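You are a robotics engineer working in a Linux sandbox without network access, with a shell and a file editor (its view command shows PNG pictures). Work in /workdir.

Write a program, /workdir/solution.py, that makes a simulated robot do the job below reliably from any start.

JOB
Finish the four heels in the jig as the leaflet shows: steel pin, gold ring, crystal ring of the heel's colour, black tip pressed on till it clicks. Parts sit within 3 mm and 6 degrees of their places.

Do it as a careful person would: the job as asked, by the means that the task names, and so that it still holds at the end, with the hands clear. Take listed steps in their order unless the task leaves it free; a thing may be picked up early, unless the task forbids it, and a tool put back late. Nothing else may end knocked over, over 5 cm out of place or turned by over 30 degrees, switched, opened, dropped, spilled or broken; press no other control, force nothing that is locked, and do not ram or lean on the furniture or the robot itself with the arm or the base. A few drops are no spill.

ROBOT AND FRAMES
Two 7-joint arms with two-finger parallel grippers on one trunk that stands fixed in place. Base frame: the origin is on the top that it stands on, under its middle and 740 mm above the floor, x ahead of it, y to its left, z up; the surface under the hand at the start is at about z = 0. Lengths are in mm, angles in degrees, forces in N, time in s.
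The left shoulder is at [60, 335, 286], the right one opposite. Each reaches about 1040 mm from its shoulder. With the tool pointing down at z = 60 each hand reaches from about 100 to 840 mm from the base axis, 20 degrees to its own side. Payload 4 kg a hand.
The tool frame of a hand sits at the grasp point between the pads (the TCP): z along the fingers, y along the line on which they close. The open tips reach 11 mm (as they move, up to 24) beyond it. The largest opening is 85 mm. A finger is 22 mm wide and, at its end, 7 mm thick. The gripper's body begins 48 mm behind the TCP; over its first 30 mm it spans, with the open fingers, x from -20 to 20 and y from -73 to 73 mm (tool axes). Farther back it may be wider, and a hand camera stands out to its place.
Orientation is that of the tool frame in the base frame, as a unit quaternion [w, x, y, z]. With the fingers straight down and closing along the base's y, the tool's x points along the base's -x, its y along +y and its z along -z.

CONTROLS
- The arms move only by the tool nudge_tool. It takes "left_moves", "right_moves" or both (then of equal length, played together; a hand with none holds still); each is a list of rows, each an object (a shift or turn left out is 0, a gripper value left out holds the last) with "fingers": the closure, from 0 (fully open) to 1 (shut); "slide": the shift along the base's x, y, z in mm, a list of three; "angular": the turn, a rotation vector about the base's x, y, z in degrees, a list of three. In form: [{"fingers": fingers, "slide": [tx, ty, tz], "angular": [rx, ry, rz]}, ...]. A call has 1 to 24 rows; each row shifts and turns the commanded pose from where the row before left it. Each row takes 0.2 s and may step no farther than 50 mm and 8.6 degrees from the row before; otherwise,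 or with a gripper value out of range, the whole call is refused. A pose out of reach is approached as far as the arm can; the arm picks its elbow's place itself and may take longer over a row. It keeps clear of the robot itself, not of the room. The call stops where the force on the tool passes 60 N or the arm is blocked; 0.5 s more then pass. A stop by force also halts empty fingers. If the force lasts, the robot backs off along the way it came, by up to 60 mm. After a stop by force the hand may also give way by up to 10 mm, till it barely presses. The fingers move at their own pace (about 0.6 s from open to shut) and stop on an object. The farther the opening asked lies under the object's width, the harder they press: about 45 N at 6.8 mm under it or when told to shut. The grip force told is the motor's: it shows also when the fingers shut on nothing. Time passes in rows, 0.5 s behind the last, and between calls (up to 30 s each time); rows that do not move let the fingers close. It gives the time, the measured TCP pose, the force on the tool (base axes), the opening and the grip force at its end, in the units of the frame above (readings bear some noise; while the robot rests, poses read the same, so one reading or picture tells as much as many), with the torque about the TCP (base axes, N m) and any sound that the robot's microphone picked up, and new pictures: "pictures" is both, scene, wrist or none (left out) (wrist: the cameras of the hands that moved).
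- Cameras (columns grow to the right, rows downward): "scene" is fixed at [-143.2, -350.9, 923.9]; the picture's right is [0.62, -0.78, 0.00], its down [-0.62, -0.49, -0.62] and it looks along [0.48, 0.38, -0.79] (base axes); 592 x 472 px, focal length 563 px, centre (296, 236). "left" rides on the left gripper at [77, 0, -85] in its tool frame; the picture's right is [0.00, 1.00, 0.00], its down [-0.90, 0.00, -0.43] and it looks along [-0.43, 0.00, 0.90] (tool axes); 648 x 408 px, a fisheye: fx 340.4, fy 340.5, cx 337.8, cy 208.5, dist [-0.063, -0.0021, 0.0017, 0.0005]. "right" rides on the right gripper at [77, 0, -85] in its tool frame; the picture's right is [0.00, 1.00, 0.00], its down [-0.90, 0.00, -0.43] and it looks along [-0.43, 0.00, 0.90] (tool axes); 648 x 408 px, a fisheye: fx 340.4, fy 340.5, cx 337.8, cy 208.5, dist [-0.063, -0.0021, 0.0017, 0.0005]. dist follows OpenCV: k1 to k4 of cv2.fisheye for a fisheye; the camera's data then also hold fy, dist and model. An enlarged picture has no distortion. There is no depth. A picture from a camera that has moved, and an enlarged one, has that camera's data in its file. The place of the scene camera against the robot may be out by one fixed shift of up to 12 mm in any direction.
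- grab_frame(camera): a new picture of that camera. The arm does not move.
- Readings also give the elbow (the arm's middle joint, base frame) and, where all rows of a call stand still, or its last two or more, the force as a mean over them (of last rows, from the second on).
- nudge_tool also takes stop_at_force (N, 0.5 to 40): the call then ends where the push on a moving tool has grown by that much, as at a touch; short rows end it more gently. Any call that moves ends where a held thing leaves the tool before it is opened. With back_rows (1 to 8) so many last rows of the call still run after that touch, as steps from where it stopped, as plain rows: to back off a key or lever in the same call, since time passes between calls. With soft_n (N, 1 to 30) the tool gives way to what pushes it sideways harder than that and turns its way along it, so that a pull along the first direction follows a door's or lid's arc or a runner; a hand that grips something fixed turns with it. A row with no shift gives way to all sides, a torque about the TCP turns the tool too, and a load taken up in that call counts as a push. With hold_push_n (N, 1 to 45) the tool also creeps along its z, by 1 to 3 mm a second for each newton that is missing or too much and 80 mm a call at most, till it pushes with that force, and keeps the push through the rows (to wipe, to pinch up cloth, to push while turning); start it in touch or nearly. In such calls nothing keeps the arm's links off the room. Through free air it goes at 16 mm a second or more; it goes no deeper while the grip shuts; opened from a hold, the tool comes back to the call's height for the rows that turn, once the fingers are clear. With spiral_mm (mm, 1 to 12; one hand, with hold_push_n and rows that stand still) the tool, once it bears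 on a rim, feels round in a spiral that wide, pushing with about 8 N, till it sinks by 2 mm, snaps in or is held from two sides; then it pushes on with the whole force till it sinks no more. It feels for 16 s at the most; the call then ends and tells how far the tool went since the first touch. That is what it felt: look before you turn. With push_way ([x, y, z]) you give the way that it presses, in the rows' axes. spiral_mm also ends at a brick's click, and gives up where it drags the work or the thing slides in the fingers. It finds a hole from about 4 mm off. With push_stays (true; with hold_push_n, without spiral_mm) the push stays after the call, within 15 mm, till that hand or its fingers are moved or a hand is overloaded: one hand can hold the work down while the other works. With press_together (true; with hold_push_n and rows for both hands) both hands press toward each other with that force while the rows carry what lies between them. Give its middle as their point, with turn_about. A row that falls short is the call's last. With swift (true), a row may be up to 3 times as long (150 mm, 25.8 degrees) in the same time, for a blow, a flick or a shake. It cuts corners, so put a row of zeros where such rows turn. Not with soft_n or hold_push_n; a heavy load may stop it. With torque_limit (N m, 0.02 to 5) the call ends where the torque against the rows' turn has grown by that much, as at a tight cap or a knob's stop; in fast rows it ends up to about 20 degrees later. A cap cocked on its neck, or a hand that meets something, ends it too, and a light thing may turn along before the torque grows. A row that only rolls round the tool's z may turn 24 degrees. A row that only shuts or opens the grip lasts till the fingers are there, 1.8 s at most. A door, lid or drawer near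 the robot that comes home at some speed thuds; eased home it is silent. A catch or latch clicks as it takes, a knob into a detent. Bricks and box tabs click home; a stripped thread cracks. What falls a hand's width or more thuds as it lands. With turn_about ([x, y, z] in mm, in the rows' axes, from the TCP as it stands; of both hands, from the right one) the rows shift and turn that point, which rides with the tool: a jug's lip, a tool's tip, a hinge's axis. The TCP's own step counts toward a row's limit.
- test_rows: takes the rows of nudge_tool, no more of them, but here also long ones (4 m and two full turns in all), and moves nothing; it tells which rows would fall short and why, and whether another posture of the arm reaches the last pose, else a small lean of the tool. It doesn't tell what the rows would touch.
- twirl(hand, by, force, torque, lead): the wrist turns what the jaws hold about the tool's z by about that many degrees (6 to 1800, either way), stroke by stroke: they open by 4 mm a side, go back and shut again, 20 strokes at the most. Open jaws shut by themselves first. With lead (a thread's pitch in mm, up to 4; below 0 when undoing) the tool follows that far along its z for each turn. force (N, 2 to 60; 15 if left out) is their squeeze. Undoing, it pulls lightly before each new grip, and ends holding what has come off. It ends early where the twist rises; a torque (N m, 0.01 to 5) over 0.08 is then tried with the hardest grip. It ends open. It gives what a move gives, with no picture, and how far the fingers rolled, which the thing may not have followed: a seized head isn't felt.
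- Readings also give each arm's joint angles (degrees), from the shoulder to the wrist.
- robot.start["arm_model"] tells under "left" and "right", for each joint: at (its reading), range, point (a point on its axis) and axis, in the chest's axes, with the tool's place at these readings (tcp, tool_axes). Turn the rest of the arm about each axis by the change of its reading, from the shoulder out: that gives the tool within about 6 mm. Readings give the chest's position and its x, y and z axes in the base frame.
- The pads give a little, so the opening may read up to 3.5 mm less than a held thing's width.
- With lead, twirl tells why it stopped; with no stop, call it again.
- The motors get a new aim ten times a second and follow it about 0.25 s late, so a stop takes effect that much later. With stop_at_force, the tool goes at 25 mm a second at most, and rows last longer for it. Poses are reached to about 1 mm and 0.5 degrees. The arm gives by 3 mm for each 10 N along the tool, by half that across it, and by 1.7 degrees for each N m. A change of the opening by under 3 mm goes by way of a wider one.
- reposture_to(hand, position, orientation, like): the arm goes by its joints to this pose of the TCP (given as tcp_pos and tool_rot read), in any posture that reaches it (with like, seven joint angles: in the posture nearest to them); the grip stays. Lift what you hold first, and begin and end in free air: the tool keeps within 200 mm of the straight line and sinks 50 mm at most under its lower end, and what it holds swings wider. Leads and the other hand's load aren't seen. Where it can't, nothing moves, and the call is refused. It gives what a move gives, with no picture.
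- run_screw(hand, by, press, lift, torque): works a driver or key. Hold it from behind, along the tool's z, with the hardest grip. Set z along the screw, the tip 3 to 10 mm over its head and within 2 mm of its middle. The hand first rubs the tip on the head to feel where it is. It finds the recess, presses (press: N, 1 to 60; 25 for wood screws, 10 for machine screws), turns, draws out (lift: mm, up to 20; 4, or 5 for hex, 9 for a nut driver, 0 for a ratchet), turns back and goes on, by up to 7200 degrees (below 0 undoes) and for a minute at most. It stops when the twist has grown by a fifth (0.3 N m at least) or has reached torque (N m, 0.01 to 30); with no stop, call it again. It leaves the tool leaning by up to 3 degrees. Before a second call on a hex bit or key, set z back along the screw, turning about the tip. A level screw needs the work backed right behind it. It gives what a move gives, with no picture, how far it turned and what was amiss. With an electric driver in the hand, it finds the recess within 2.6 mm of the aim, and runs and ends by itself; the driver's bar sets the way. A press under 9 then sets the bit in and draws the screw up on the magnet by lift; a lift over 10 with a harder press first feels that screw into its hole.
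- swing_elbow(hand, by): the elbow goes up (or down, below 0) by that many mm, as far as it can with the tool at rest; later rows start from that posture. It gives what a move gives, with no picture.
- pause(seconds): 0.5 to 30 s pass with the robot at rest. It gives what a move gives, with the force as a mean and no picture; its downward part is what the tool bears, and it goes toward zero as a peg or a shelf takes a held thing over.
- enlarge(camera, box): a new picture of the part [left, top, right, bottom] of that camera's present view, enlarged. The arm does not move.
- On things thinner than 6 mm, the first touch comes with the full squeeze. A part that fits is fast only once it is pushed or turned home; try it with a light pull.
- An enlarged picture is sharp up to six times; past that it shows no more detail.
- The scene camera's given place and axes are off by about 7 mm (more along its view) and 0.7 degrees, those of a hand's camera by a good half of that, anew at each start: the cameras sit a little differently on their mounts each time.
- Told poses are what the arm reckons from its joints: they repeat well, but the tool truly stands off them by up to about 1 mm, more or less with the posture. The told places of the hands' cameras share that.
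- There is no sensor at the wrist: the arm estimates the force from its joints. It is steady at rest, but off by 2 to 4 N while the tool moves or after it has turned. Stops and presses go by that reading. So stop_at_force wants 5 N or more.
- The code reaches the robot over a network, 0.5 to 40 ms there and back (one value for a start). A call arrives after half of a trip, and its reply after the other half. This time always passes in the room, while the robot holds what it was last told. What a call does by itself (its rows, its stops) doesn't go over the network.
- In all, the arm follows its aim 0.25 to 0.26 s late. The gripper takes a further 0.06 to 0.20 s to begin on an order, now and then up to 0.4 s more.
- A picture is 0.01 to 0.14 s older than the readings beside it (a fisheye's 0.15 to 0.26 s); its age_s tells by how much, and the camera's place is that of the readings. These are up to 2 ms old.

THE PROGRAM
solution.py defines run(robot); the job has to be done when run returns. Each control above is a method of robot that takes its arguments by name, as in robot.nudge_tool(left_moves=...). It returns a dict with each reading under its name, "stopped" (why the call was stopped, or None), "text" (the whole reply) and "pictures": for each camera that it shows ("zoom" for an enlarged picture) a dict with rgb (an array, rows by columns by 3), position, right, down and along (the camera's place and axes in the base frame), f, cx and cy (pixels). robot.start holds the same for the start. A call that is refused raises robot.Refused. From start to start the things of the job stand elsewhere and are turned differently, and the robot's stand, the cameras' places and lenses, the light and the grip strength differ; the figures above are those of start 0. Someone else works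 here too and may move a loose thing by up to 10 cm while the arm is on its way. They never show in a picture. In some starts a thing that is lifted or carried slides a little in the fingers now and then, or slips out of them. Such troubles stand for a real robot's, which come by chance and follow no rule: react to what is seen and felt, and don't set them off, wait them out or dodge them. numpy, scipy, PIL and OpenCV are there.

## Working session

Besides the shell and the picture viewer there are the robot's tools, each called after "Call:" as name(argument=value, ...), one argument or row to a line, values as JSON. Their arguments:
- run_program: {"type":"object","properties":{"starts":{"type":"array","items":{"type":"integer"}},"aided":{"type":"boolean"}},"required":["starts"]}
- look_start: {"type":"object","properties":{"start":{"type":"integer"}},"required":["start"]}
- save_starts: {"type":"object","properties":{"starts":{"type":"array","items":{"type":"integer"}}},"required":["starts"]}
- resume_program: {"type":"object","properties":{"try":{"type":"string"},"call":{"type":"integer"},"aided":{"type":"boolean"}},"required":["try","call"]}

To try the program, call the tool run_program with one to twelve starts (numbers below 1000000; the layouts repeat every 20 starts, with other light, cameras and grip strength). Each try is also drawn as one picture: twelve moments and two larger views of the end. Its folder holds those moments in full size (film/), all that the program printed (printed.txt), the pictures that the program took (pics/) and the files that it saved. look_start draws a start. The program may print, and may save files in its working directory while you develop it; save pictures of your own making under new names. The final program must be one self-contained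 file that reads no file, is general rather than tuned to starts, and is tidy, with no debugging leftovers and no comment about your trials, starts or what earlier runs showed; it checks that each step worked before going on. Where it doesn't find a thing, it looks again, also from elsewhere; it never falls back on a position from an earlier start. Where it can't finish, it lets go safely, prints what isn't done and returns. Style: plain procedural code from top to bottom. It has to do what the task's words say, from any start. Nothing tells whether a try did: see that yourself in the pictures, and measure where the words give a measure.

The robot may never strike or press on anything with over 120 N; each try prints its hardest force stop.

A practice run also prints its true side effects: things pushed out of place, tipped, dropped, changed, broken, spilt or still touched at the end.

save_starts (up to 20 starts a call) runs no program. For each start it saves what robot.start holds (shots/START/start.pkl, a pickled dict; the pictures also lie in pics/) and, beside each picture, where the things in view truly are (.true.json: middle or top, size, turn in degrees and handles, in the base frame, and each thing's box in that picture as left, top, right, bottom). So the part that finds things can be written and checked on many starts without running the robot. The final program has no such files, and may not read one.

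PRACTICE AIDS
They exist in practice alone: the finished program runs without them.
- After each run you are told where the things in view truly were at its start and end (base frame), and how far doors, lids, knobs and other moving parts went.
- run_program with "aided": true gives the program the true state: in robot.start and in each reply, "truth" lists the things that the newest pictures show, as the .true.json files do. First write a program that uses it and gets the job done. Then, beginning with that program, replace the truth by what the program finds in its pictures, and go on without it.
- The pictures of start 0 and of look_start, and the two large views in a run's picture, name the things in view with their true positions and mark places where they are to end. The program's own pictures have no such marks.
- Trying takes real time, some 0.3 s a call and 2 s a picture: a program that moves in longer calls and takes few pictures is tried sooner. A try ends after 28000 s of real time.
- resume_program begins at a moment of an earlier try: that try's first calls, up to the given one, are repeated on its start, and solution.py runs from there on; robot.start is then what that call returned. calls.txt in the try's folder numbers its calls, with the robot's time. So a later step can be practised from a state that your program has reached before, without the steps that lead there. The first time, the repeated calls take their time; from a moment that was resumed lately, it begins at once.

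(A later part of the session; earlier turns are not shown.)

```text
                                             ~~~~^^^^^^^^^^^^^^^^^^^^^^^^^^^^^^^^^^^^^^^^^^^^^^^^^^^^^^^^^^^^^^^^^^^^^^^^^^^^^^^^^^^^^^^^^^^^^^^^^^^^^^^^^^^^^^^^^^^^^^^^^^^^^^^^^^^^^^^^^^^^^^^^^^^^^^^^^^^^^^^^^^^^^^^^^^^^^^^
  File "solution.py", line 1614, in _say
    with open('log.txt', 'a') as f: print('%6.1f c%d' % (ROBOT['reply']['time'], _N[0]), *a, file=f)
                                    ~~~~~^^^^^^^^^^^^^^^^^^^^^^^^^^^^^^^^^^^^^^^^^^^^^^^^^^^^^^^^^^^
TypeError: print() got an unexpected keyword argument 'file'

During handling of the above exception, another exception occurred:

Traceback (most recent call last):
  File "solution.py", line 1684, in run
    except Exception: print(_tb.format_exc()[-200:]); _say(_tb.format_exc())
                                                      ~~~~^^^^^^^^^^^^^^^^^^
  File "solution.py", line 1614, in _say
    with open('log.txt', 'a') as f: print('%6.1f c%d' % (ROBOT['reply']['time'], _N[0]), *a, file=f)
                                    ~~~~~^^^^^^^^^^^^^^^^^^^^^^^^^^^^^^^^^^^^^^^^^^^^^^^^^^^^^^^^^^^
TypeError: print() got an unexpected keyword argument 'file'

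During handling of the above exception, another exception occurred:

Traceback (most recent call last):
  File "solution.py", line 1686, in run
    _say('END', WORLD['done'], 'cpu %.0f' % _tm.process_time()); _pk.dump(_LOG, open('rec.pkl', 'wb'))
    ~~~~^^^^^^^^^^^^^^^^^^^^^^^^^^^^^^^^^^^^^^^^^^^^^^^^^^^^^^^
  File "solution.py", line 1614, in _say
    with open('log.txt', 'a') as f: print('%6.1f c%d' % (ROBOT['reply']['time'], _N[0]), *a, file=f)
                                    ~~~~~^^^^^^^^^^^^^^^^^^^^^^^^^^^^^^^^^^^^^^^^^^^^^^^^^^^^^^^^^^^
TypeError: print() got an unexpected keyword argument 'file'

start 19: the program crashed; ended at 9 s after 2 calls; force stops 0; side effects: none; picture: runs/012_start19/film.png
truly, at the start (base frame, mm): heel jig middle [445.0, 370.0, 19.0], turned -90.0 degrees; pink heel middle [244.0, 518.0, 42.0], turned 169.0 degrees; steel heel pin middle [480.0, 155.0, 39.0], turned -90.0 degrees; gold ring middle [229.0, 214.0, 13.0], turned 179.0 degrees; pink crystal ring middle [366.0, 455.0, 13.0], turned 17.0 degrees; pink heel middle [380.0, 606.0, 42.0], turned 70.0 degrees; steel heel pin middle [480.0, 115.0, 39.0], turned -90.0 degrees; gold ring middle [405.0, 163.0, 13.0], turned 39.0 degrees; pink crystal ring middle [312.0, 343.0, 13.0], turned 129.0 degrees; purple heel middle [506.0, 706.0, 42.0], turned -55.0 degrees; steel heel pin middle [480.0, 75.0, 39.0], turned -90.0 degrees; gold ring middle [372.0, 373.0, 13.0], turned -37.0 degrees; purple crystal ring middle [424.0, 85.0, 13.0], turned 177.0 degrees; purple heel middle [190.0, 439.0, 39.0], turned 25.0 degrees; steel heel pin middle [480.0, 35.0, 39.0], turned -90.0 degrees; gold ring middle [537.0, 282.0, 13.0], turned 39.0 degrees
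truly, at the end (base frame, mm): heel jig middle [445.0, 370.0, 19.0], turned -90.0 degrees; pink heel middle [244.0, 518.0, 42.0], turned 169.0 degrees; steel heel pin middle [480.0, 155.0, 39.0], turned -90.0 degrees; gold ring middle [229.0, 214.0, 13.0], turned 179.0 degrees; pink crystal ring middle [366.0, 455.0, 13.0], turned 17.0 degrees; pink heel middle [380.0, 606.0, 42.0], turned 70.0 degrees; steel heel pin middle [480.0, 115.0, 39.0], turned -90.0 degrees; gold ring middle [405.0, 163.0, 13.0], turned 39.0 degrees; pink crystal ring middle [312.0, 343.0, 13.0], turned 129.0 degrees; purple heel middle [506.0, 706.0, 42.0], turned -55.0 degrees; steel heel pin middle [480.0, 75.0, 39.0], turned -90.0 degrees; gold ring middle [372.0, 373.0, 13.0], turned -37.0 degrees; purple crystal ring middle [424.0, 85.0, 13.0], turned 177.0 degrees; purple heel middle [190.0, 439.0, 39.0], turned 25.0 degrees; steel heel pin middle [480.0, 35.0, 39.0], turned -90.0 degrees; gold ring middle [537.0, 282.0, 13.0], turned 39.0 degrees
0, *wrist],
        ^^^^^^^^^^^^^^^^^^^^^^^^^^^^^^^^^^^^^^^^^^^^^^^^^^^^^^^^^^^^^^^^^^^^^^^^^^
        orientation=np.roll(Rotation.from_matrix(pose[:3, :3]).as_quat(), 1).tolist())
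        ^^^^^^^^^^^^^^^^^^^^^^^^^^^^^^^^^^^^^^^^^^^^^^^^^^^^^^^^^^^^^^^^^^^^^^^^^^^^^^
  File "solution.py", line 1636, in call
    if n in ('swing_elbow', 'reposture_to'): _say('  *', n, k['hand'], reading(k['hand'], 'joint angles').astype(int), np.array(out[k['hand'] + '_joint angles']).astype(int), '%.1fs' % (out['time'] - ROBOT['reply']['time']))
                                             ~~~~^^^^^^^^^^^^^^^^^^^^^^^^^^^^^^^^^^^^^^^^^^^^^^^^^^^^^^^^^^^^^^^^^^^^^^^^^^^^^^^^^^^^^^^^^^^^^^^^^^^^^^^^^^^^^^^^^^^^^^^^^^^^^^^^^^^^^^^^^^^^^^^^^^^^^^^^^^^^^^^^^^^^^^^^^^^^^^^
  File "solution.py", line 1614, in _say
    with open('log.txt', 'a') as f: print('%6.1f c%d' % (ROBOT['reply']['time'], _N[0]), *a, file=f)
                                    ~~~~~^^^^^^^^^^^^^^^^^^^^^^^^^^^^^^^^^^^^^^^^^^^^^^^^^^^^^^^^^^^
TypeError: print() got an unexpected keyword argument 'file'

During handling of the above exception, another exception occurred:

Traceback (most recent call last):
  File "solution.py", line 1684, in run
    except Exception: print(_tb.format_exc()[-200:]); _say(_tb.format_exc())
                                                      ~~~~^^^^^^^^^^^^^^^^^^
  File "solution.py", line 1614, in _say
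    with open('log.txt', 'a') as f: print('%6.1f c%d' % (ROBOT['reply']['time'], _N[0]), *a, file=f)
                                    ~~~~~^^^^^^^^^^^^^^^^^^^^^^^^^^^^^^^^^^^^^^^^^^^^^^^^^^^^^^^^^^^
TypeError: print() got an unexpected keyword argument 'file'

During handling of the above exception, another exception occurred:

Traceback (most recent call last):
  File "solution.py", line 1686, in run
    _say('END', WORLD['done'], 'cpu %.0f' % _tm.process_time()); _pk.dump(_LOG, open('rec.pkl', 'wb'))
    ~~~~^^^^^^^^^^^^^^^^^^^^^^^^^^^^^^^^^^^^^^^^^^^^^^^^^^^^^^^
  File "solution.py", line 1614, in _say
    with open('log.txt', 'a') as f: print('%6.1f c%d' % (ROBOT['reply']['time'], _N[0]), *a, file=f)
                                    ~~~~~^^^^^^^^^^^^^^^^^^^^^^^^^^^^^^^^^^^^^^^^^^^^^^^^^^^^^^^^^^^
TypeError: print() got an unexpected keyword argument 'file'

start 0: the program crashed; ended at 9 s after 2 calls; force stops 0; side effects: none; picture: runs/012_start0/film.png
truly, at the start (base frame, mm): heel jig middle [445.0, 70.0, 19.0], turned -90.0 degrees; pink heel middle [410.0, 386.0, 42.0], turned -148.0 degrees; steel heel pin middle [480.0, -145.0, 39.0], turned -90.0 degrees; gold ring middle [271.0, 147.0, 13.0], turned -165.0 degrees; pink crystal ring middle [191.0, 149.0, 4.0], turned -154.0 degrees; pink heel middle [316.0, 456.0, 42.0], turned -8.0 degrees; steel heel pin middle [480.0, -185.0, 39.0], turned -90.0 degrees; gold ring middle [251.0, -312.0, 13.0], turned 54.0 degrees; pink crystal ring middle [303.0, 53.0, 13.0], turned 151.0 degrees; purple heel middle [545.0, 297.0, 42.0], turned 180.0 degrees; steel heel pin middle [480.0, -225.0, 39.0], turned -90.0 degrees; gold ring middle [356.0, 85.0, 13.0], turned -70.0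 degrees; purple crystal ring middle [306.0, -3.0, 13.0], turned 75.0 degrees; purple heel middle [272.0, 236.0, 42.0], turned -114.0 degrees; steel heel pin middle [480.0, -265.0, 39.0], turned -90.0 degrees; gold ring middle [208.0, -148.0, 13.0], turned 89.0 degrees
truly, at the end (base frame, mm): heel jig middle [445.0, 70.0, 19.0], turned -90.0 degrees; pink heel middle [410.0, 386.0, 42.0], turned -148.0 degrees; steel heel pin middle [480.0, -145.0, 39.0], turned -90.0 degrees; gold ring middle [271.0, 147.0, 13.0], turned -165.0 degrees; pink crystal ring middle [191.0, 149.0, 4.0], turned -154.0 degrees; pink heel middle [316.0, 456.0, 42.0], turned -8.0 degrees; steel heel pin middle [480.0, -185.0, 39.0], turned -90.0 degrees; gold ring middle [251.0, -312.0, 13.0], turned 54.0 degrees; pink crystal ring middle [303.0, 53.0, 13.0], turned 151.0 degrees; purple heel middle [545.0, 297.0, 42.0], turned 180.0 degrees; steel heel pin middle [480.0, -225.0, 39.0], turned -90.0 degrees; gold ring middle [356.0, 85.0, 13.0], turned -70.0 degrees; purple crystal ring middle [306.0, -3.0, 13.0], turned 75.0 degrees; purple heel middle [272.0, 236.0, 42.0], turned -114.0 degrees; steel heel pin middle [480.0, -265.0, 39.0], turned -90.0 degrees; gold ring middle [208.0, -148.0, 13.0], turned 89.0 degrees
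0, *wrist],
        ^^^^^^^^^^^^^^^^^^^^^^^^^^^^^^^^^^^^^^^^^^^^^^^^^^^^^^^^^^^^^^^^^^^^^^^^^^
        orientation=np.roll(Rotation.from_matrix(pose[:3, :3]).as_quat(), 1).tolist())
        ^^^^^^^^^^^^^^^^^^^^^^^^^^^^^^^^^^^^^^^^^^^^^^^^^^^^^^^^^^^^^^^^^^^^^^^^^^^^^^
  File "solution.py", line 1636, in call
    if n in ('swing_elbow', 'reposture_to'): _say('  *', n, k['hand'], reading(k['hand'], 'joint angles').astype(int), np.array(out[k['hand'] + '_joint angles']).astype(int), '%.1fs' % (out['time'] - ROBOT['reply']['time']))
                                             ~~~~^^^^^^^^^^^^^^^^^^^^^^^^^^^^^^^^^^^^^^^^^^^^^^^^^^^^^^^^^^^^^^^^^^^^^^^^^^^^^^^^^^^^^^^^^^^^^^^^^^^^^^^^^^^^^^^^^^^^^^^^^^^^^^^^^^^^^^^^^^^^^^^^^^^^^^^^^^^^^^^^^^^^^^^^^^^^^^^
  File "solution.py", line 1614, in _say
    with open('log.txt', 'a') as f: print('%6.1f c%d' % (ROBOT['reply']['time'], _N[0]), *a, file=f)
                                    ~~~~~^^^^^^^^^^^^^^^^^^^^^^^^^^^^^^^^^^^^^^^^^^^^^^^^^^^^^^^^^^^
TypeError: print() got an unexpected keyword argument 'file'

During handling of the above exception, another exception occurred:

Traceback (most recent call last):
  File "solution.py", line 1684, in run
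    except Exception: print(_tb.format_exc()[-200:]); _say(_tb.format_exc())
                                                      ~~~~^^^^^^^^^^^^^^^^^^
  File "solution.py", line 1614, in _say
    with open('log.txt', 'a') as f: print('%6.1f c%d' % (ROBOT['reply']['time'], _N[0]), *a, file=f)
                                    ~~~~~^^^^^^^^^^^^^^^^^^^^^^^^^^^^^^^^^^^^^^^^^^^^^^^^^^^^^^^^^^^
TypeError: print() got an unexpected keyword argument 'file'

During handling of the above exception, another exception occurred:

Traceback (most recent call last):
  File "solution.py", line 1686, in run
    _say('END', WORLD['done'], 'cpu %.0f' % _tm.process_time()); _pk.dump(_LOG, open('rec.pkl', 'wb'))
    ~~~~^^^^^^^^^^^^^^^^^^^^^^^^^^^^^^^^^^^^^^^^^^^^^^^^^^^^^^^
  File "solution.py", line 1614, in _say
    with open('log.txt', 'a') as f: print('%6.1f c%d' % (ROBOT['reply']['time'], _N[0]), *a, file=f)
                                    ~~~~~^^^^^^^^^^^^^^^^^^^^^^^^^^^^^^^^^^^^^^^^^^^^^^^^^^^^^^^^^^^
TypeError: print() got an unexpected keyword argument 'file'

start 6: the program crashed; ended at 9 s after 2 calls; force stops 0; side effects: none; picture: runs/012_start6/film.png
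truly, at the start (base frame, mm): heel jig middle [469.0, 165.0, 19.0], turned 104.0 degrees; pink heel middle [354.0, 562.0, 42.0], turned -117.0 degrees; steel heel pin middle [480.0, -45.0, 39.0], turned -90.0 degrees; gold ring middle [189.0, 177.0, 4.0], turned 78.0 degrees; pink crystal ring middle [359.0, 32.0, 13.0], turned 111.0 degrees; pink heel middle [349.0, 169.0, 42.0], turned 88.0 degrees; steel heel pin middle [480.0, -85.0, 39.0], turned -90.0 degrees; gold ring middle [458.0, -240.0, 13.0], turned -6.0 degrees; pink crystal ring middle [285.0, -117.0, 13.0], turned -109.0 degrees; purple heel middle [281.0, 185.0, 42.0], turned 67.0 degrees; steel heel pin middle [480.0, -125.0, 39.0], turned -90.0 degrees; gold ring middle [271.0, -183.0, 13.0], turned -3.0 degrees; purple crystal ring middle [227.0, -48.0, 13.0], turned -62.0 degrees; purple heel middle [254.0, 374.0, 42.0], turned 106.0 degrees; steel heel pin middle [480.0, -165.0, 39.0], turned -90.0 degrees; gold ring middle [234.0, -124.0, 13.0], turned -170.0 degrees
truly, at the end (base frame, mm): heel jig middle [469.0, 165.0, 19.0], turned 104.0 degrees; pink heel middle [354.0, 562.0, 42.0], turned -117.0 degrees; steel heel pin middle [480.0, -45.0, 39.0], turned -90.0 degrees; gold ring middle [189.0, 177.0, 4.0], turned 78.0 degrees; pink crystal ring middle [359.0, 32.0, 13.0], turned 111.0 degrees; pink heel middle [349.0, 169.0, 42.0], turned 88.0 degrees; steel heel pin middle [480.0, -85.0, 39.0], turned -90.0 degrees; gold ring middle [458.0, -240.0, 13.0], turned -6.0 degrees; pink crystal ring middle [285.0, -117.0, 13.0], turned -109.0 degrees; purple heel middle [281.0, 185.0, 42.0], turned 67.0 degrees; steel heel pin middle [480.0, -125.0, 39.0], turned -90.0 degrees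; gold ring middle [271.0, -183.0, 13.0], turned -3.0 degrees; purple crystal ring middle [227.0, -48.0, 13.0], turned -62.0 degrees; purple heel middle [254.0, 374.0, 42.0], turned 106.0 degrees; steel heel pin middle [480.0, -165.0, 39.0], turned -90.0 degrees; gold ring middle [234.0, -124.0, 13.0], turned -170.0 degrees
0, *wrist],
        ^^^^^^^^^^^^^^^^^^^^^^^^^^^^^^^^^^^^^^^^^^^^^^^^^^^^^^^^^^^^^^^^^^^^^^^^^^
        orientation=np.roll(Rotation.from_matrix(pose[:3, :3]).as_quat(), 1).tolist())
        ^^^^^^^^^^^^^^^^^^^^^^^^^^^^^^^^^^^^^^^^^^^^^^^^^^^^^^^^^^^^^^^^^^^^^^^^^^^^^^
  File "solution.py", line 1636, in call
    if n in ('swing_elbow', 'reposture_to'): _say('  *', n, k['hand'], reading(k['hand'], 'joint angles').astype(int), np.array(out[k['hand'] + '_joint angles']).astype(int), '%.1fs' % (out['time'] - ROBOT['reply']['time']))
                                             ~~~~^^^^^^^^^^^^^^^^^^^^^^^^^^^^^^^^^^^^^^^^^^^^^^^^^^^^^^^^^^^^^^^^^^^^^^^^^^^^^^^^^^^^^^^^^^^^^^^^^^^^^^^^^^^^^^^^^^^^^^^^^^^^^^^^^^^^^^^^^^^^^^^^^^^^^^^^^^^^^^^^^^^^^^^^^^^^^^^
  File "solution.py", line 1614, in _say
    with open('log.txt', 'a') as f: print('%6.1f c%d' % (ROBOT['reply']['time'], _N[0]), *a, file=f)
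                                    ~~~~~^^^^^^^^^^^^^^^^^^^^^^^^^^^^^^^^^^^^^^^^^^^^^^^^^^^^^^^^^^^
TypeError: print() got an unexpected keyword argument 'file'

During handling of the above exception, another exception occurred:

Traceback (most recent call last):
  File "solution.py", line 1684, in run
    except Exception: print(_tb.format_exc()[-200:]); _say(_tb.format_exc())
                                                      ~~~~^^^^^^^^^^^^^^^^^^
  File "solution.py", line 1614, in _say
    with open('log.txt', 'a') as f: print('%6.1f c%d' % (ROBOT['reply']['time'], _N[0]), *a, file=f)
                                    ~~~~~^^^^^^^^^^^^^^^^^^^^^^^^^^^^^^^^^^^^^^^^^^^^^^^^^^^^^^^^^^^
TypeError: print() got an unexpected keyword argument 'file'

During handling of the above exception, another exception occurred:

Traceback (most recent call last):
  File "solution.py", line 1686, in run
    _say('END', WORLD['done'], 'cpu %.0f' % _tm.process_time()); _pk.dump(_LOG, open('rec.pkl', 'wb'))
    ~~~~^^^^^^^^^^^^^^^^^^^^^^^^^^^^^^^^^^^^^^^^^^^^^^^^^^^^^^^
  File "solution.py", line 1614, in _say
    with open('log.txt', 'a') as f: print('%6.1f c%d' % (ROBOT['reply']['time'], _N[0]), *a, file=f)
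                                    ~~~~~^^^^^^^^^^^^^^^^^^^^^^^^^^^^^^^^^^^^^^^^^^^^^^^^^^^^^^^^^^^
TypeError: print() got an unexpected keyword argument 'file'

start 8: the program crashed; ended at 9 s after 2 calls; force stops 0; side effects: none; picture: runs/012_start8/film.png
truly, at the start (base frame, mm): heel jig middle [458.0, 268.0, 19.0], turned -105.0 degrees; pink heel middle [309.0, 420.0, 42.0], turned -158.0 degrees; steel heel pin middle [480.0, 55.0, 39.0], turned -90.0 degrees; gold ring middle [573.0, 113.0, 13.0], turned 117.0 degrees; pink crystal ring middle [235.0, 184.0, 13.0], turned 65.0 degrees; pink heel middle [235.0, 604.0, 42.0], turned 13.0 degrees; steel heel pin middle [480.0, 15.0, 39.0], turned -90.0 degrees; gold ring middle [463.0, -123.0, 13.0], turned -168.0 degrees; pink crystal ring middle [297.0, 151.0, 13.0], turned 151.0 degrees; purple heel middle [229.0, 348.0, 42.0], turned 11.0 degrees; steel heel pin middle [480.0, -25.0, 39.0], turned -90.0 degrees; gold ring middle [573.0, -5.0, 13.0], turned 40.0 degrees; purple crystal ring middle [224.0, -118.0, 13.0], turned 156.0 degrees; purple heel middle [302.0, 617.0, 42.0], turned 33.0 degrees; steel heel pin middle [480.0, -65.0, 39.0], turned -90.0 degrees; gold ring middle [302.0, -174.0, 13.0], turned -23.0 degrees
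truly, at the end (base frame, mm): heel jig middle [458.0, 268.0, 19.0], turned -105.0 degrees; pink heel middle [309.0, 420.0, 42.0], turned -158.0 degrees; steel heel pin middle [480.0, 55.0, 39.0], turned -90.0 degrees; gold ring middle [573.0, 113.0, 13.0], turned 117.0 degrees; pink crystal ring middle [235.0, 184.0, 13.0], turned 65.0 degrees; pink heel middle [235.0, 604.0, 42.0], turned 13.0 degrees; steel heel pin middle [480.0, 15.0, 39.0], turned -90.0 degrees; gold ring middle [463.0, -123.0, 13.0], turned -168.0 degrees; pink crystal ring middle [297.0, 151.0, 13.0], turned 151.0 degrees; purple heel middle [229.0, 348.0, 42.0], turned 11.0 degrees; steel heel pin middle [480.0, -25.0, 39.0], turned -90.0 degrees; gold ring middle [573.0, -5.0, 13.0], turned 40.0 degrees; purple crystal ring middle [224.0, -118.0, 13.0], turned 156.0 degrees; purple heel middle [302.0, 617.0, 42.0], turned 33.0 degrees; steel heel pin middle [480.0, -65.0, 39.0], turned -90.0 degrees; gold ring middle [302.0, -174.0, 13.0], turned -23.0 degrees
0, *wrist],
        ^^^^^^^^^^^^^^^^^^^^^^^^^^^^^^^^^^^^^^^^^^^^^^^^^^^^^^^^^^^^^^^^^^^^^^^^^^
        orientation=np.roll(Rotation.from_matrix(pose[:3, :3]).as_quat(), 1).tolist())
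        ^^^^^^^^^^^^^^^^^^^^^^^^^^^^^^^^^^^^^^^^^^^^^^^^^^^^^^^^^^^^^^^^^^^^^^^^^^^^^^
  File "solution.py", line 1636, in call
    if n in ('swing_elbow', 'reposture_to'): _say('  *', n, k['hand'], reading(k['hand'], 'joint angles').astype(int), np.array(out[k['hand'] + '_joint angles']).astype(int), '%.1fs' % (out['time'] - ROBOT['reply']['time']))
                                             ~~~~^^^^^^^^^^^^^^^^^^^^^^^^^^^^^^^^^^^^^^^^^^^^^^^^^^^^^^^^^^^^^^^^^^^^^^^^^^^^^^^^^^^^^^^^^^^^^^^^^^^^^^^^^^^^^^^^^^^^^^^^^^^^^^^^^^^^^^^^^^^^^^^^^^^^^^^^^^^^^^^^^^^^^^^^^^^^^^^
  File "solution.py", line 1614, in _say
    with open('log.txt', 'a') as f: print('%6.1f c%d' % (ROBOT['reply']['time'], _N[0]), *a, file=f)
                                    ~~~~~^^^^^^^^^^^^^^^^^^^^^^^^^^^^^^^^^^^^^^^^^^^^^^^^^^^^^^^^^^^
TypeError: print() got an unexpected keyword argument 'file'

During handling of the above exception, another exception occurred:

Traceback (most recent call last):
  File "solution.py", line 1684, in run
    except Exception: print(_tb.format_exc()[-200:]); _say(_tb.format_exc())
                                                      ~~~~^^^^^^^^^^^^^^^^^^
  File "solution.py", line 1614, in _say
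    with open('log.txt', 'a') as f: print('%6.1f c%d' % (ROBOT['reply']['time'], _N[0]), *a, file=f)
                                    ~~~~~^^^^^^^^^^^^^^^^^^^^^^^^^^^^^^^^^^^^^^^^^^^^^^^^^^^^^^^^^^^
TypeError: print() got an unexpected keyword argument 'file'

During handling of the above exception, another exception occurred:

Traceback (most recent call last):
  File "solution.py", line 1686, in run
    _say('END', WORLD['done'], 'cpu %.0f' % _tm.process_time()); _pk.dump(_LOG, open('rec.pkl', 'wb'))
    ~~~~^^^^^^^^^^^^^^^^^^^^^^^^^^^^^^^^^^^^^^^^^^^^^^^^^^^^^^^
  File "solution.py", line 1614, in _say
    with open('log.txt', 'a') as f: print('%6.1f c%d' % (ROBOT['reply']['time'], _N[0]), *a, file=f)
                                    ~~~~~^^^^^^^^^^^^^^^^^^^^^^^^^^^^^^^^^^^^^^^^^^^^^^^^^^^^^^^^^^^
TypeError: print() got an unexpected keyword argument 'file'

start 11: the program crashed; ended at 9 s after 2 calls; force stops 0; side effects: none; picture: runs/012_start11/film.png
truly, at the start (base frame, mm): heel jig middle [445.0, 170.0, 19.0], turned -90.0 degrees; pink heel middle [246.0, 246.0, 42.0], turned 96.0 degrees; steel heel pin middle [480.0, -45.0, 39.0], turned -90.0 degrees; gold ring middle [362.0, 81.0, 13.0], turned -179.0 degrees; pink crystal ring middle [288.0, 139.0, 13.0], turned 168.0 degrees; pink heel middle [511.0, 534.0, 42.0], turned 156.0 degrees; steel heel pin middle [480.0, -85.0, 39.0], turned -90.0 degrees; gold ring middle [535.0, -166.0, 13.0], turned -102.0 degrees; pink crystal ring middle [543.0, 104.0, 13.0], turned 79.0 degrees; purple heel middle [345.0, 521.0, 42.0], turned 86.0 degrees; steel heel pin middle [480.0, -125.0, 39.0], turned -90.0 degrees; gold ring middle [191.0, -130.0, 4.0], turned 98.0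 degrees; purple crystal ring middle [217.0, 55.0, 13.0], turned 164.0 degrees; purple heel middle [253.0, 328.0, 42.0], turned 23.0 degrees; steel heel pin middle [480.0, -165.0, 39.0], turned -90.0 degrees; gold ring middle [208.0, -191.0, 13.0], turned -126.0 degrees
truly, at the end (base frame, mm): heel jig middle [445.0, 170.0, 19.0], turned -90.0 degrees; pink heel middle [246.0, 246.0, 42.0], turned 96.0 degrees; steel heel pin middle [480.0, -45.0, 39.0], turned -90.0 degrees; gold ring middle [362.0, 81.0, 13.0], turned -179.0 degrees; pink crystal ring middle [288.0, 139.0, 13.0], turned 168.0 degrees; pink heel middle [511.0, 534.0, 42.0], turned 156.0 degrees; steel heel pin middle [480.0, -85.0, 39.0], turned -90.0 degrees; gold ring middle [535.0, -166.0, 13.0], turned -102.0 degrees; pink crystal ring middle [543.0, 104.0, 13.0], turned 79.0 degrees; purple heel middle [345.0, 521.0, 42.0], turned 86.0 degrees; steel heel pin middle [480.0, -125.0, 39.0], turned -90.0 degrees; gold ring middle [191.0, -130.0, 4.0], turned 98.0 degrees; purple crystal ring middle [217.0, 55.0, 13.0], turned 164.0 degrees; purple heel middle [253.0, 328.0, 42.0], turned 23.0 degrees; steel heel pin middle [480.0, -165.0, 39.0], turned -90.0 degrees; gold ring middle [208.0, -191.0, 13.0], turned -126.0 degrees
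0, *wrist],
        ^^^^^^^^^^^^^^^^^^^^^^^^^^^^^^^^^^^^^^^^^^^^^^^^^^^^^^^^^^^^^^^^^^^^^^^^^^
        orientation=np.roll(Rotation.from_matrix(pose[:3, :3]).as_quat(), 1).tolist())
        ^^^^^^^^^^^^^^^^^^^^^^^^^^^^^^^^^^^^^^^^^^^^^^^^^^^^^^^^^^^^^^^^^^^^^^^^^^^^^^
  File "solution.py", line 1636, in call
    if n in ('swing_elbow', 'reposture_to'): _say('  *', n, k['hand'], reading(k['hand'], 'joint angles').astype(int), np.array(out[k['hand'] + '_joint angles']).astype(int), '%.1fs' % (out['time'] - ROBOT['reply']['time']))
                                             ~~~~^^^^^^^^^^^^^^^^^^^^^^^^^^^^^^^^^^^^^^^^^^^^^^^^^^^^^^^^^^^^^^^^^^^^^^^^^^^^^^^^^^^^^^^^^^^^^^^^^^^^^^^^^^^^^^^^^^^^^^^^^^^^^^^^^^^^^^^^^^^^^^^^^^^^^^^^^^^^^^^^^^^^^^^^^^^^^^^
  File "solution.py", line 1614, in _say
    with open('log.txt', 'a') as f: print('%6.1f c%d' % (ROBOT['reply']['time'], _N[0]), *a, file=f)
                                    ~~~~~^^^^^^^^^^^^^^^^^^^^^^^^^^^^^^^^^^^^^^^^^^^^^^^^^^^^^^^^^^^
TypeError: print() got an unexpected keyword argument 'file'

During handling of the above exception, another exception occurred:

Traceback (most recent call last):
  File "solution.py", line 1684, in run
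    except Exception: print(_tb.format_exc()[-200:]); _say(_tb.format_exc())
                                                      ~~~~^^^^^^^^^^^^^^^^^^
  File "solution.py", line 1614, in _say
    with open('log.txt', 'a') as f: print('%6.1f c%d' % (ROBOT['reply']['time'], _N[0]), *a, file=f)
                                    ~~~~~^^^^^^^^^^^^^^^^^^^^^^^^^^^^^^^^^^^^^^^^^^^^^^^^^^^^^^^^^^^
TypeError: print() got an unexpected keyword argument 'file'

During handling of the above exception, another exception occurred:

Traceback (most recent call last):
  File "solution.py", line 1686, in run
    _say('END', WORLD['done'], 'cpu %.0f' % _tm.process_time()); _pk.dump(_LOG, open('rec.pkl', 'wb'))
    ~~~~^^^^^^^^^^^^^^^^^^^^^^^^^^^^^^^^^^^^^^^^^^^^^^^^^^^^^^^
  File "solution.py", line 1614, in _say
    with open('log.txt', 'a') as f: print('%6.1f c%d' % (ROBOT['reply']['time'], _N[0]), *a, file=f)
                                    ~~~~~^^^^^^^^^^^^^^^^^^^^^^^^^^^^^^^^^^^^^^^^^^^^^^^^^^^^^^^^^^^
TypeError: print() got an unexpected keyword argument 'file'

start 12: the program crashed; ended at 9 s after 2 calls; force stops 0; side effects: none; picture: runs/012_start12/film.png
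truly, at the start (base frame, mm): heel jig middle [395.0, 220.0, 19.0], turned -90.0 degrees; pink heel middle [176.0, 289.0, 42.0], turned -157.0 degrees; steel heel pin middle [430.0, 5.0, 39.0], turned -90.0 degrees; gold ring middle [321.0, -208.0, 13.0], turned 78.0 degrees; pink crystal ring middle [222.0, 182.0, 13.0], turned -89.0 degrees; pink heel middle [335.0, 472.0, 42.0], turned -61.0 degrees; steel heel pin middle [430.0, -35.0, 39.0], turned -90.0 degrees; gold ring middle [367.0, -176.0, 13.0], turned -163.0 degrees; pink crystal ring middle [410.0, -199.0, 13.0], turned -52.0 degrees; purple heel middle [307.0, 267.0, 42.0], turned 26.0 degrees; steel heel pin middle [430.0, -75.0, 39.0], turned -90.0 degrees; gold ring middle [274.0, -130.0, 13.0], turned 58.0 degrees; purple crystal ring middle [345.0, -140.0, 13.0], turned 77.0 degrees; purple heel middle [232.0, 368.0, 42.0], turned -116.0 degrees; steel heel pin middle [430.0, -115.0, 39.0], turned -90.0 degrees; gold ring middle [161.0, 18.0, 13.0], turned 63.0 degrees
truly, at the end (base frame, mm): heel jig middle [395.0, 220.0, 19.0], turned -90.0 degrees; pink heel middle [176.0, 289.0, 42.0], turned -157.0 degrees; steel heel pin middle [430.0, 5.0, 39.0], turned -90.0 degrees; gold ring middle [321.0, -208.0, 13.0], turned 78.0 degrees; pink crystal ring middle [222.0, 182.0, 13.0], turned -89.0 degrees; pink heel middle [335.0, 472.0, 42.0], turned -61.0 degrees; steel heel pin middle [430.0, -35.0, 39.0], turned -90.0 degrees; gold ring middle [367.0, -176.0, 13.0], turned -163.0 degrees; pink crystal ring middle [410.0, -199.0, 13.0], turned -52.0 degrees; purple heel middle [307.0, 267.0, 42.0], turned 26.0 degrees; steel heel pin middle [430.0, -75.0, 39.0], turned -90.0 degrees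; gold ring middle [274.0, -130.0, 13.0], turned 58.0 degrees; purple crystal ring middle [345.0, -140.0, 13.0], turned 77.0 degrees; purple heel middle [232.0, 368.0, 42.0], turned -116.0 degrees; steel heel pin middle [430.0, -115.0, 39.0], turned -90.0 degrees; gold ring middle [161.0, 18.0, 13.0], turned 63.0 degrees
0, *wrist],
        ^^^^^^^^^^^^^^^^^^^^^^^^^^^^^^^^^^^^^^^^^^^^^^^^^^^^^^^^^^^^^^^^^^^^^^^^^^
        orientation=np.roll(Rotation.from_matrix(pose[:3, :3]).as_quat(), 1).tolist())
        ^^^^^^^^^^^^^^^^^^^^^^^^^^^^^^^^^^^^^^^^^^^^^^^^^^^^^^^^^^^^^^^^^^^^^^^^^^^^^^
  File "solution.py", line 1636, in call
    if n in ('swing_elbow', 'reposture_to'): _say('  *', n, k['hand'], reading(k['hand'], 'joint angles').astype(int), np.array(out[k['hand'] + '_joint angles']).astype(int), '%.1fs' % (out['time'] - ROBOT['reply']['time']))
                                             ~~~~^^^^^^^^^^^^^^^^^^^^^^^^^^^^^^^^^^^^^^^^^^^^^^^^^^^^^^^^^^^^^^^^^^^^^^^^^^^^^^^^^^^^^^^^^^^^^^^^^^^^^^^^^^^^^^^^^^^^^^^^^^^^^^^^^^^^^^^^^^^^^^^^^^^^^^^^^^^^^^^^^^^^^^^^^^^^^^^
  File "solution.py", line 1614, in _say
    with open('log.txt', 'a') as f: print('%6.1f c%d' % (ROBOT['reply']['time'], _N[0]), *a, file=f)
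                                    ~~~~~^^^^^^^^^^^^^^^^^^^^^^^^^^^^^^^^^^^^^^^^^^^^^^^^^^^^^^^^^^^
TypeError: print() got an unexpected keyword argument 'file'

During handling of the above exception, another exception occurred:

Traceback (most recent call last):
  File "solution.py", line 1684, in run
    except Exception: print(_tb.format_exc()[-200:]); _say(_tb.format_exc())
                                                      ~~~~^^^^^^^^^^^^^^^^^^
  File "solution.py", line 1614, in _say
    with open('log.txt', 'a') as f: print('%6.1f c%d' % (ROBOT['reply']['time'], _N[0]), *a, file=f)
                                    ~~~~~^^^^^^^^^^^^^^^^^^^^^^^^^^^^^^^^^^^^^^^^^^^^^^^^^^^^^^^^^^^
TypeError: print() got an unexpected keyword argument 'file'

During handling of the above exception, another exception occurred:

Traceback (most recent call last):
  File "solution.py", line 1686, in run
    _say('END', WORLD['done'], 'cpu %.0f' % _tm.process_time()); _pk.dump(_LOG, open('rec.pkl', 'wb'))
    ~~~~^^^^^^^^^^^^^^^^^^^^^^^^^^^^^^^^^^^^^^^^^^^^^^^^^^^^^^^
  File "solution.py", line 1614, in _say
    with open('log.txt', 'a') as f: print('%6.1f c%d' % (ROBOT['reply']['time'], _N[0]), *a, file=f)
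                                    ~~~~~^^^^^^^^^^^^^^^^^^^^^^^^^^^^^^^^^^^^^^^^^^^^^^^^^^^^^^^^^^^
TypeError: print() got an unexpected keyword argument 'file'

start 13: the program crashed; ended at 9 s after 2 calls; force stops 0; side effects: none; picture: runs/012_start13/film.png
truly, at the start (base frame, mm): heel jig middle [383.0, 284.0, 19.0], turned 3.0 degrees; pink heel middle [531.0, 564.0, 42.0], turned -125.0 degrees; steel heel pin middle [480.0, 55.0, 39.0], turned -90.0 degrees; gold ring middle [283.0, 203.0, 13.0], turned -79.0 degrees; pink crystal ring middle [359.0, 169.0, 13.0], turned 63.0 degrees; pink heel middle [321.0, 522.0, 42.0], turned -16.0 degrees; steel heel pin middle [480.0, 15.0, 39.0], turned -90.0 degrees; gold ring middle [224.0, 60.0, 13.0], turned 115.0 degrees; pink crystal ring middle [403.0, -60.0, 13.0], turned 78.0 degrees; purple heel middle [480.0, 494.0, 42.0], turned -6.0 degrees; steel heel pin middle [480.0, -25.0, 39.0], turned -90.0 degrees; gold ring middle [555.0, -48.0, 13.0], turned 120.0 degrees; purple crystal ring middle [287.0, -174.0, 13.0], turned 98.0 degrees; purple heel middle [411.0, 509.0, 42.0], turned -105.0 degrees; steel heel pin middle [480.0, -65.0, 39.0], turned -90.0 degrees; gold ring middle [311.0, 133.0, 13.0], turned 62.0 degrees
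truly, at the end (base frame, mm): heel jig middle [383.0, 284.0, 19.0], turned 3.0 degrees; pink heel middle [531.0, 564.0, 42.0], turned -125.0 degrees; steel heel pin middle [480.0, 55.0, 39.0], turned -90.0 degrees; gold ring middle [283.0, 203.0, 13.0], turned -79.0 degrees; pink crystal ring middle [359.0, 169.0, 13.0], turned 63.0 degrees; pink heel middle [321.0, 522.0, 42.0], turned -16.0 degrees; steel heel pin middle [480.0, 15.0, 39.0], turned -90.0 degrees; gold ring middle [224.0, 60.0, 13.0], turned 115.0 degrees; pink crystal ring middle [403.0, -60.0, 13.0], turned 78.0 degrees; purple heel middle [480.0, 494.0, 42.0], turned -6.0 degrees; steel heel pin middle [480.0, -25.0, 39.0], turned -90.0 degrees; gold ring middle [555.0, -48.0, 13.0], turned 120.0 degrees; purple crystal ring middle [287.0, -174.0, 13.0], turned 98.0 degrees; purple heel middle [411.0, 509.0, 42.0], turned -105.0 degrees; steel heel pin middle [480.0, -65.0, 39.0], turned -90.0 degrees; gold ring middle [311.0, 133.0, 13.0], turned 62.0 degrees
0, *wrist],
        ^^^^^^^^^^^^^^^^^^^^^^^^^^^^^^^^^^^^^^^^^^^^^^^^^^^^^^^^^^^^^^^^^^^^^^^^^^
        orientation=np.roll(Rotation.from_matrix(pose[:3, :3]).as_quat(), 1).tolist())
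        ^^^^^^^^^^^^^^^^^^^^^^^^^^^^^^^^^^^^^^^^^^^^^^^^^^^^^^^^^^^^^^^^^^^^^^^^^^^^^^
  File "solution.py", line 1636, in call
    if n in ('swing_elbow', 'reposture_to'): _say('  *', n, k['hand'], reading(k['hand'], 'joint angles').astype(int), np.array(out[k['hand'] + '_joint angles']).astype(int), '%.1fs' % (out['time'] - ROBOT['reply']['time']))
                                             ~~~~^^^^^^^^^^^^^^^^^^^^^^^^^^^^^^^^^^^^^^^^^^^^^^^^^^^^^^^^^^^^^^^^^^^^^^^^^^^^^^^^^^^^^^^^^^^^^^^^^^^^^^^^^^^^^^^^^^^^^^^^^^^^^^^^^^^^^^^^^^^^^^^^^^^^^^^^^^^^^^^^^^^^^^^^^^^^^^^
  File "solution.py", line 1614, in _say
    with open('log.txt', 'a') as f: print('%6.1f c%d' % (ROBOT['reply']['time'], _N[0]), *a, file=f)
                                    ~~~~~^^^^^^^^^^^^^^^^^^^^^^^^^^^^^^^^^^^^^^^^^^^^^^^^^^^^^^^^^^^
TypeError: print() got an unexpected keyword argument 'file'

During handling of the above exception, another exception occurred:

Traceback (most recent call last):
  File "solution.py", line 1684, in run
    except Exception: print(_tb.format_exc()[-200:]); _say(_tb.format_exc())
                                                      ~~~~^^^^^^^^^^^^^^^^^^
  File "solution.py", line 1614, in _say
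    with open('log.txt', 'a') as f: print('%6.1f c%d' % (ROBOT['reply']['time'], _N[0]), *a, file=f)
                                    ~~~~~^^^^^^^^^^^^^^^^^^^^^^^^^^^^^^^^^^^^^^^^^^^^^^^^^^^^^^^^^^^
TypeError: print() got an unexpected keyword argument 'file'

During handling of the above exception, another exception occurred:

Traceback (most recent call last):
  File "solution.py", line 1686, in run
    _say('END', WORLD['done'], 'cpu %.0f' % _tm.process_time()); _pk.dump(_LOG, open('rec.pkl', 'wb'))
    ~~~~^^^^^^^^^^^^^^^^^^^^^^^^^^^^^^^^^^^^^^^^^^^^^^^^^^^^^^^
  File "solution.py", line 1614, in _say
    with open('log.txt', 'a') as f: print('%6.1f c%d' % (ROBOT['reply']['time'], _N[0]), *a, file=f)
                                    ~~~~~^^^^^^^^^^^^^^^^^^^^^^^^^^^^^^^^^^^^^^^^^^^^^^^^^^^^^^^^^^^
TypeError: print() got an unexpected keyword argument 'file'

start 15: the program crashed; ended at 9 s after 2 calls; force stops 0; side effects: none; picture: runs/012_start15/film.png
truly, at the start (base frame, mm): heel jig middle [301.0, 116.0, 19.0], turned -172.0 degrees; pink heel middle [517.0, 162.0, 42.0], turned 35.0 degrees; steel heel pin middle [480.0, -145.0, 39.0], turned -90.0 degrees; gold ring middle [477.0, -354.0, 13.0], turned 100.0 degrees; pink crystal ring middle [337.0, -13.0, 13.0], turned 142.0 degrees; pink heel middle [278.0, 459.0, 42.0], turned -40.0 degrees; steel heel pin middle [480.0, -185.0, 39.0], turned -90.0 degrees; gold ring middle [469.0, -45.0, 13.0], turned -64.0 degrees; pink crystal ring middle [578.0, -282.0, 13.0], turned 143.0 degrees; purple heel middle [499.0, 231.0, 42.0], turned -30.0 degrees; steel heel pin middle [480.0, -225.0, 39.0], turned -90.0 degrees; gold ring middle [417.0, -338.0, 13.0], turned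 -63.0 degrees; purple crystal ring middle [355.0, -163.0, 13.0], turned -78.0 degrees; purple heel middle [228.0, 392.0, 42.0], turned 64.0 degrees; steel heel pin middle [480.0, -265.0, 39.0], turned -90.0 degrees; gold ring middle [335.0, -67.0, 13.0], turned 163.0 degrees
truly, at the end (base frame, mm): heel jig middle [301.0, 116.0, 19.0], turned -172.0 degrees; pink heel middle [517.0, 162.0, 42.0], turned 35.0 degrees; steel heel pin middle [480.0, -145.0, 39.0], turned -90.0 degrees; gold ring middle [477.0, -354.0, 13.0], turned 100.0 degrees; pink crystal ring middle [337.0, -13.0, 13.0], turned 142.0 degrees; pink heel middle [278.0, 459.0, 42.0], turned -40.0 degrees; steel heel pin middle [480.0, -185.0, 39.0], turned -90.0 degrees; gold ring middle [469.0, -45.0, 13.0], turned -64.0 degrees; pink crystal ring middle [578.0, -282.0, 13.0], turned 143.0 degrees; purple heel middle [499.0, 231.0, 42.0], turned -30.0 degrees; steel heel pin middle [480.0, -225.0, 39.0], turned -90.0 degrees; gold ring middle [417.0, -338.0, 13.0], turned -63.0 degrees; purple crystal ring middle [355.0, -163.0, 13.0], turned -78.0 degrees; purple heel middle [228.0, 392.0, 42.0], turned 64.0 degrees; steel heel pin middle [480.0, -265.0, 39.0], turned -90.0 degrees; gold ring middle [335.0, -67.0, 13.0], turned 163.0 degrees
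0, *wrist],
        ^^^^^^^^^^^^^^^^^^^^^^^^^^^^^^^^^^^^^^^^^^^^^^^^^^^^^^^^^^^^^^^^^^^^^^^^^^
        orientation=np.roll(Rotation.from_matrix(pose[:3, :3]).as_quat(), 1).tolist())
        ^^^^^^^^^^^^^^^^^^^^^^^^^^^^^^^^^^^^^^^^^^^^^^^^^^^^^^^^^^^^^^^^^^^^^^^^^^^^^^
  File "solution.py", line 1636, in call
    if n in ('swing_elbow', 'reposture_to'): _say('  *', n, k['hand'], reading(k['hand'], 'joint angles').astype(int), np.array(out[k['hand'] + '_joint angles']).astype(int), '%.1fs' % (out['time'] - ROBOT['reply']['time']))
                                             ~~~~^^^^^^^^^^^^^^^^^^^^^^^^^^^^^^^^^^^^^^^^^^^^^^^^^^^^^^^^^^^^^^^^^^^^^^^^^^^^^^^^^^^^^^^^^^^^^^^^^^^^^^^^^^^^^^^^^^^^^^^^^^^^^^^^^^^^^^^^^^^^^^^^^^^^^^^^^^^^^^^^^^^^^^^^^^^^^^^
  File "solution.py", line 1614, in _say
    with open('log.txt', 'a') as f: print('%6.1f c%d' % (ROBOT['reply']['time'], _N[0]), *a, file=f)
                                    ~~~~~^^^^^^^^^^^^^^^^^^^^^^^^^^^^^^^^^^^^^^^^^^^^^^^^^^^^^^^^^^^
TypeError: print() got an unexpected keyword argument 'file'

During handling of the above exception, another exception occurred:

Traceback (most recent call last):
  File "solution.py", line 1684, in run
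    except Exception: print(_tb.format_exc()[-200:]); _say(_tb.format_exc())
                                                      ~~~~^^^^^^^^^^^^^^^^^^
  File "solution.py", line 1614, in _say
    with open('log.txt', 'a') as f: print('%6.1f c%d' % (ROBOT['reply']['time'], _N[0]), *a, file=f)
                                    ~~~~~^^^^^^^^^^^^^^^^^^^^^^^^^^^^^^^^^^^^^^^^^^^^^^^^^^^^^^^^^^^
TypeError: print() got an unexpected keyword argument 'file'

During handling of the above exception, another exception occurred:

Traceback (most recent call last):
  File "solution.py", line 1686, in run
    _say('END', WORLD['done'], 'cpu %.0f' % _tm.process_time()); _pk.dump(_LOG, open('rec.pkl', 'wb'))
    ~~~~^^^^^^^^^^^^^^^^^^^^^^^^^^^^^^^^^^^^^^^^^^^^^^^^^^^^^^^
  File "solution.py", line 1614, in _say
    with open('log.txt', 'a') as f: print('%6.1f c%d' % (ROBOT['reply']['time'], _N[0]), *a, file=f)
                                    ~~~~~^^^^^^^^^^^^^^^^^^^^^^^^^^^^^^^^^^^^^^^^^^^^^^^^^^^^^^^^^^^
TypeError: print() got an unexpected keyword argument 'file'

start 17: the program crashed; ended at 8 s after 2 calls; force stops 0; side effects: none; picture: runs/012_start17/film.png
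truly, at the start (base frame, mm): heel jig middle [399.0, 263.0, 19.0], turned 174.0 degrees; pink heel middle [233.0, 520.0, 42.0], turned 23.0 degrees; steel heel pin middle [480.0, -45.0, 39.0], turned -90.0 degrees; gold ring middle [310.0, -163.0, 13.0], turned 146.0 degrees; pink crystal ring middle [191.0, -110.0, 4.0], turned -21.0 degrees; pink heel middle [410.0, 532.0, 42.0], turned 20.0 degrees; steel heel pin middle [480.0, -85.0, 39.0], turned -90.0 degrees; gold ring middle [183.0, 193.0, 4.0], turned 112.0 degrees; pink crystal ring middle [276.0, 98.0, 13.0], turned 118.0 degrees; purple heel middle [303.0, 531.0, 42.0], turned 5.0 degrees; steel heel pin middle [480.0, -125.0, 39.0], turned -90.0 degrees; gold ring middle [357.0, 66.0, 13.0], turned -153.0 degrees; purple crystal ring middle [244.0, -159.0, 13.0], turned 23.0 degrees; purple heel middle [491.0, 558.0, 42.0], turned 168.0 degrees; steel heel pin middle [480.0, -165.0, 39.0], turned -90.0 degrees; gold ring middle [303.0, -266.0, 13.0], turned 81.0 degrees
truly, at the end (base frame, mm): heel jig middle [399.0, 263.0, 19.0], turned 174.0 degrees; pink heel middle [233.0, 520.0, 42.0], turned 23.0 degrees; steel heel pin middle [480.0, -45.0, 39.0], turned -90.0 degrees; gold ring middle [310.0, -163.0, 13.0], turned 146.0 degrees; pink crystal ring middle [191.0, -110.0, 4.0], turned -21.0 degrees; pink heel middle [410.0, 532.0, 42.0], turned 20.0 degrees; steel heel pin middle [480.0, -85.0, 39.0], turned -90.0 degrees; gold ring middle [183.0, 193.0, 4.0], turned 112.0 degrees; pink crystal ring middle [276.0, 98.0, 13.0], turned 118.0 degrees; purple heel middle [303.0, 531.0, 42.0], turned 5.0 degrees; steel heel pin middle [480.0, -125.0, 39.0], turned -90.0 degrees; gold ring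 middle [357.0, 66.0, 13.0], turned -153.0 degrees; purple crystal ring middle [244.0, -159.0, 13.0], turned 23.0 degrees; purple heel middle [491.0, 558.0, 42.0], turned 168.0 degrees; steel heel pin middle [480.0, -165.0, 39.0], turned -90.0 degrees; gold ring middle [303.0, -266.0, 13.0], turned 81.0 degrees
0, *wrist],
        ^^^^^^^^^^^^^^^^^^^^^^^^^^^^^^^^^^^^^^^^^^^^^^^^^^^^^^^^^^^^^^^^^^^^^^^^^^
        orientation=np.roll(Rotation.from_matrix(pose[:3, :3]).as_quat(), 1).tolist())
        ^^^^^^^^^^^^^^^^^^^^^^^^^^^^^^^^^^^^^^^^^^^^^^^^^^^^^^^^^^^^^^^^^^^^^^^^^^^^^^
  File "solution.py", line 1636, in call
    if n in ('swing_elbow', 'reposture_to'): _say('  *', n, k['hand'], reading(k['hand'], 'joint angles').astype(int), np.array(out[k['hand'] + '_joint angles']).astype(int), '%.1fs' % (out['time'] - ROBOT['reply']['time']))
                                             ~~~~^^^^^^^^^^^^^^^^^^^^^^^^^^^^^^^^^^^^^^^^^^^^^^^^^^^^^^^^^^^^^^^^^^^^^^^^^^^^^^^^^^^^^^^^^^^^^^^^^^^^^^^^^^^^^^^^^^^^^^^^^^^^^^^^^^^^^^^^^^^^^^^^^^^^^^^^^^^^^^^^^^^^^^^^^^^^^^^
  File "solution.py", line 1614, in _say
    with open('log.txt', 'a') as f: print('%6.1f c%d' % (ROBOT['reply']['time'], _N[0]), *a, file=f)
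                                    ~~~~~^^^^^^^^^^^^^^^^^^^^^^^^^^^^^^^^^^^^^^^^^^^^^^^^^^^^^^^^^^^
TypeError: print() got an unexpected keyword argument 'file'

During handling of the above exception, another exception occurred:

Traceback (most recent call last):
  File "solution.py", line 1684, in run
    except Exception: print(_tb.format_exc()[-200:]); _say(_tb.format_exc())
                                                      ~~~~^^^^^^^^^^^^^^^^^^
  File "solution.py", line 1614, in _say
    with open('log.txt', 'a') as f: print('%6.1f c%d' % (ROBOT['reply']['time'], _N[0]), *a, file=f)
                                    ~~~~~^^^^^^^^^^^^^^^^^^^^^^^^^^^^^^^^^^^^^^^^^^^^^^^^^^^^^^^^^^^
TypeError: print() got an unexpected keyword argument 'file'

During handling of the above exception, another exception occurred:

Traceback (most recent call last):
  File "solution.py", line 1686, in run
    _say('END', WORLD['done'], 'cpu %.0f' % _tm.process_time()); _pk.dump(_LOG, open('rec.pkl', 'wb'))
    ~~~~^^^^^^^^^^^^^^^^^^^^^^^^^^^^^^^^^^^^^^^^^^^^^^^^^^^^^^^
  File "solution.py", line 1614, in _say
    with open('log.txt', 'a') as f: print('%6.1f c%d' % (ROBOT['reply']['time'], _N[0]), *a, file=f)
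                                    ~~~~~^^^^^^^^^^^^^^^^^^^^^^^^^^^^^^^^^^^^^^^^^^^^^^^^^^^^^^^^^^^
TypeError: print() got an unexpected keyword argument 'file'
```

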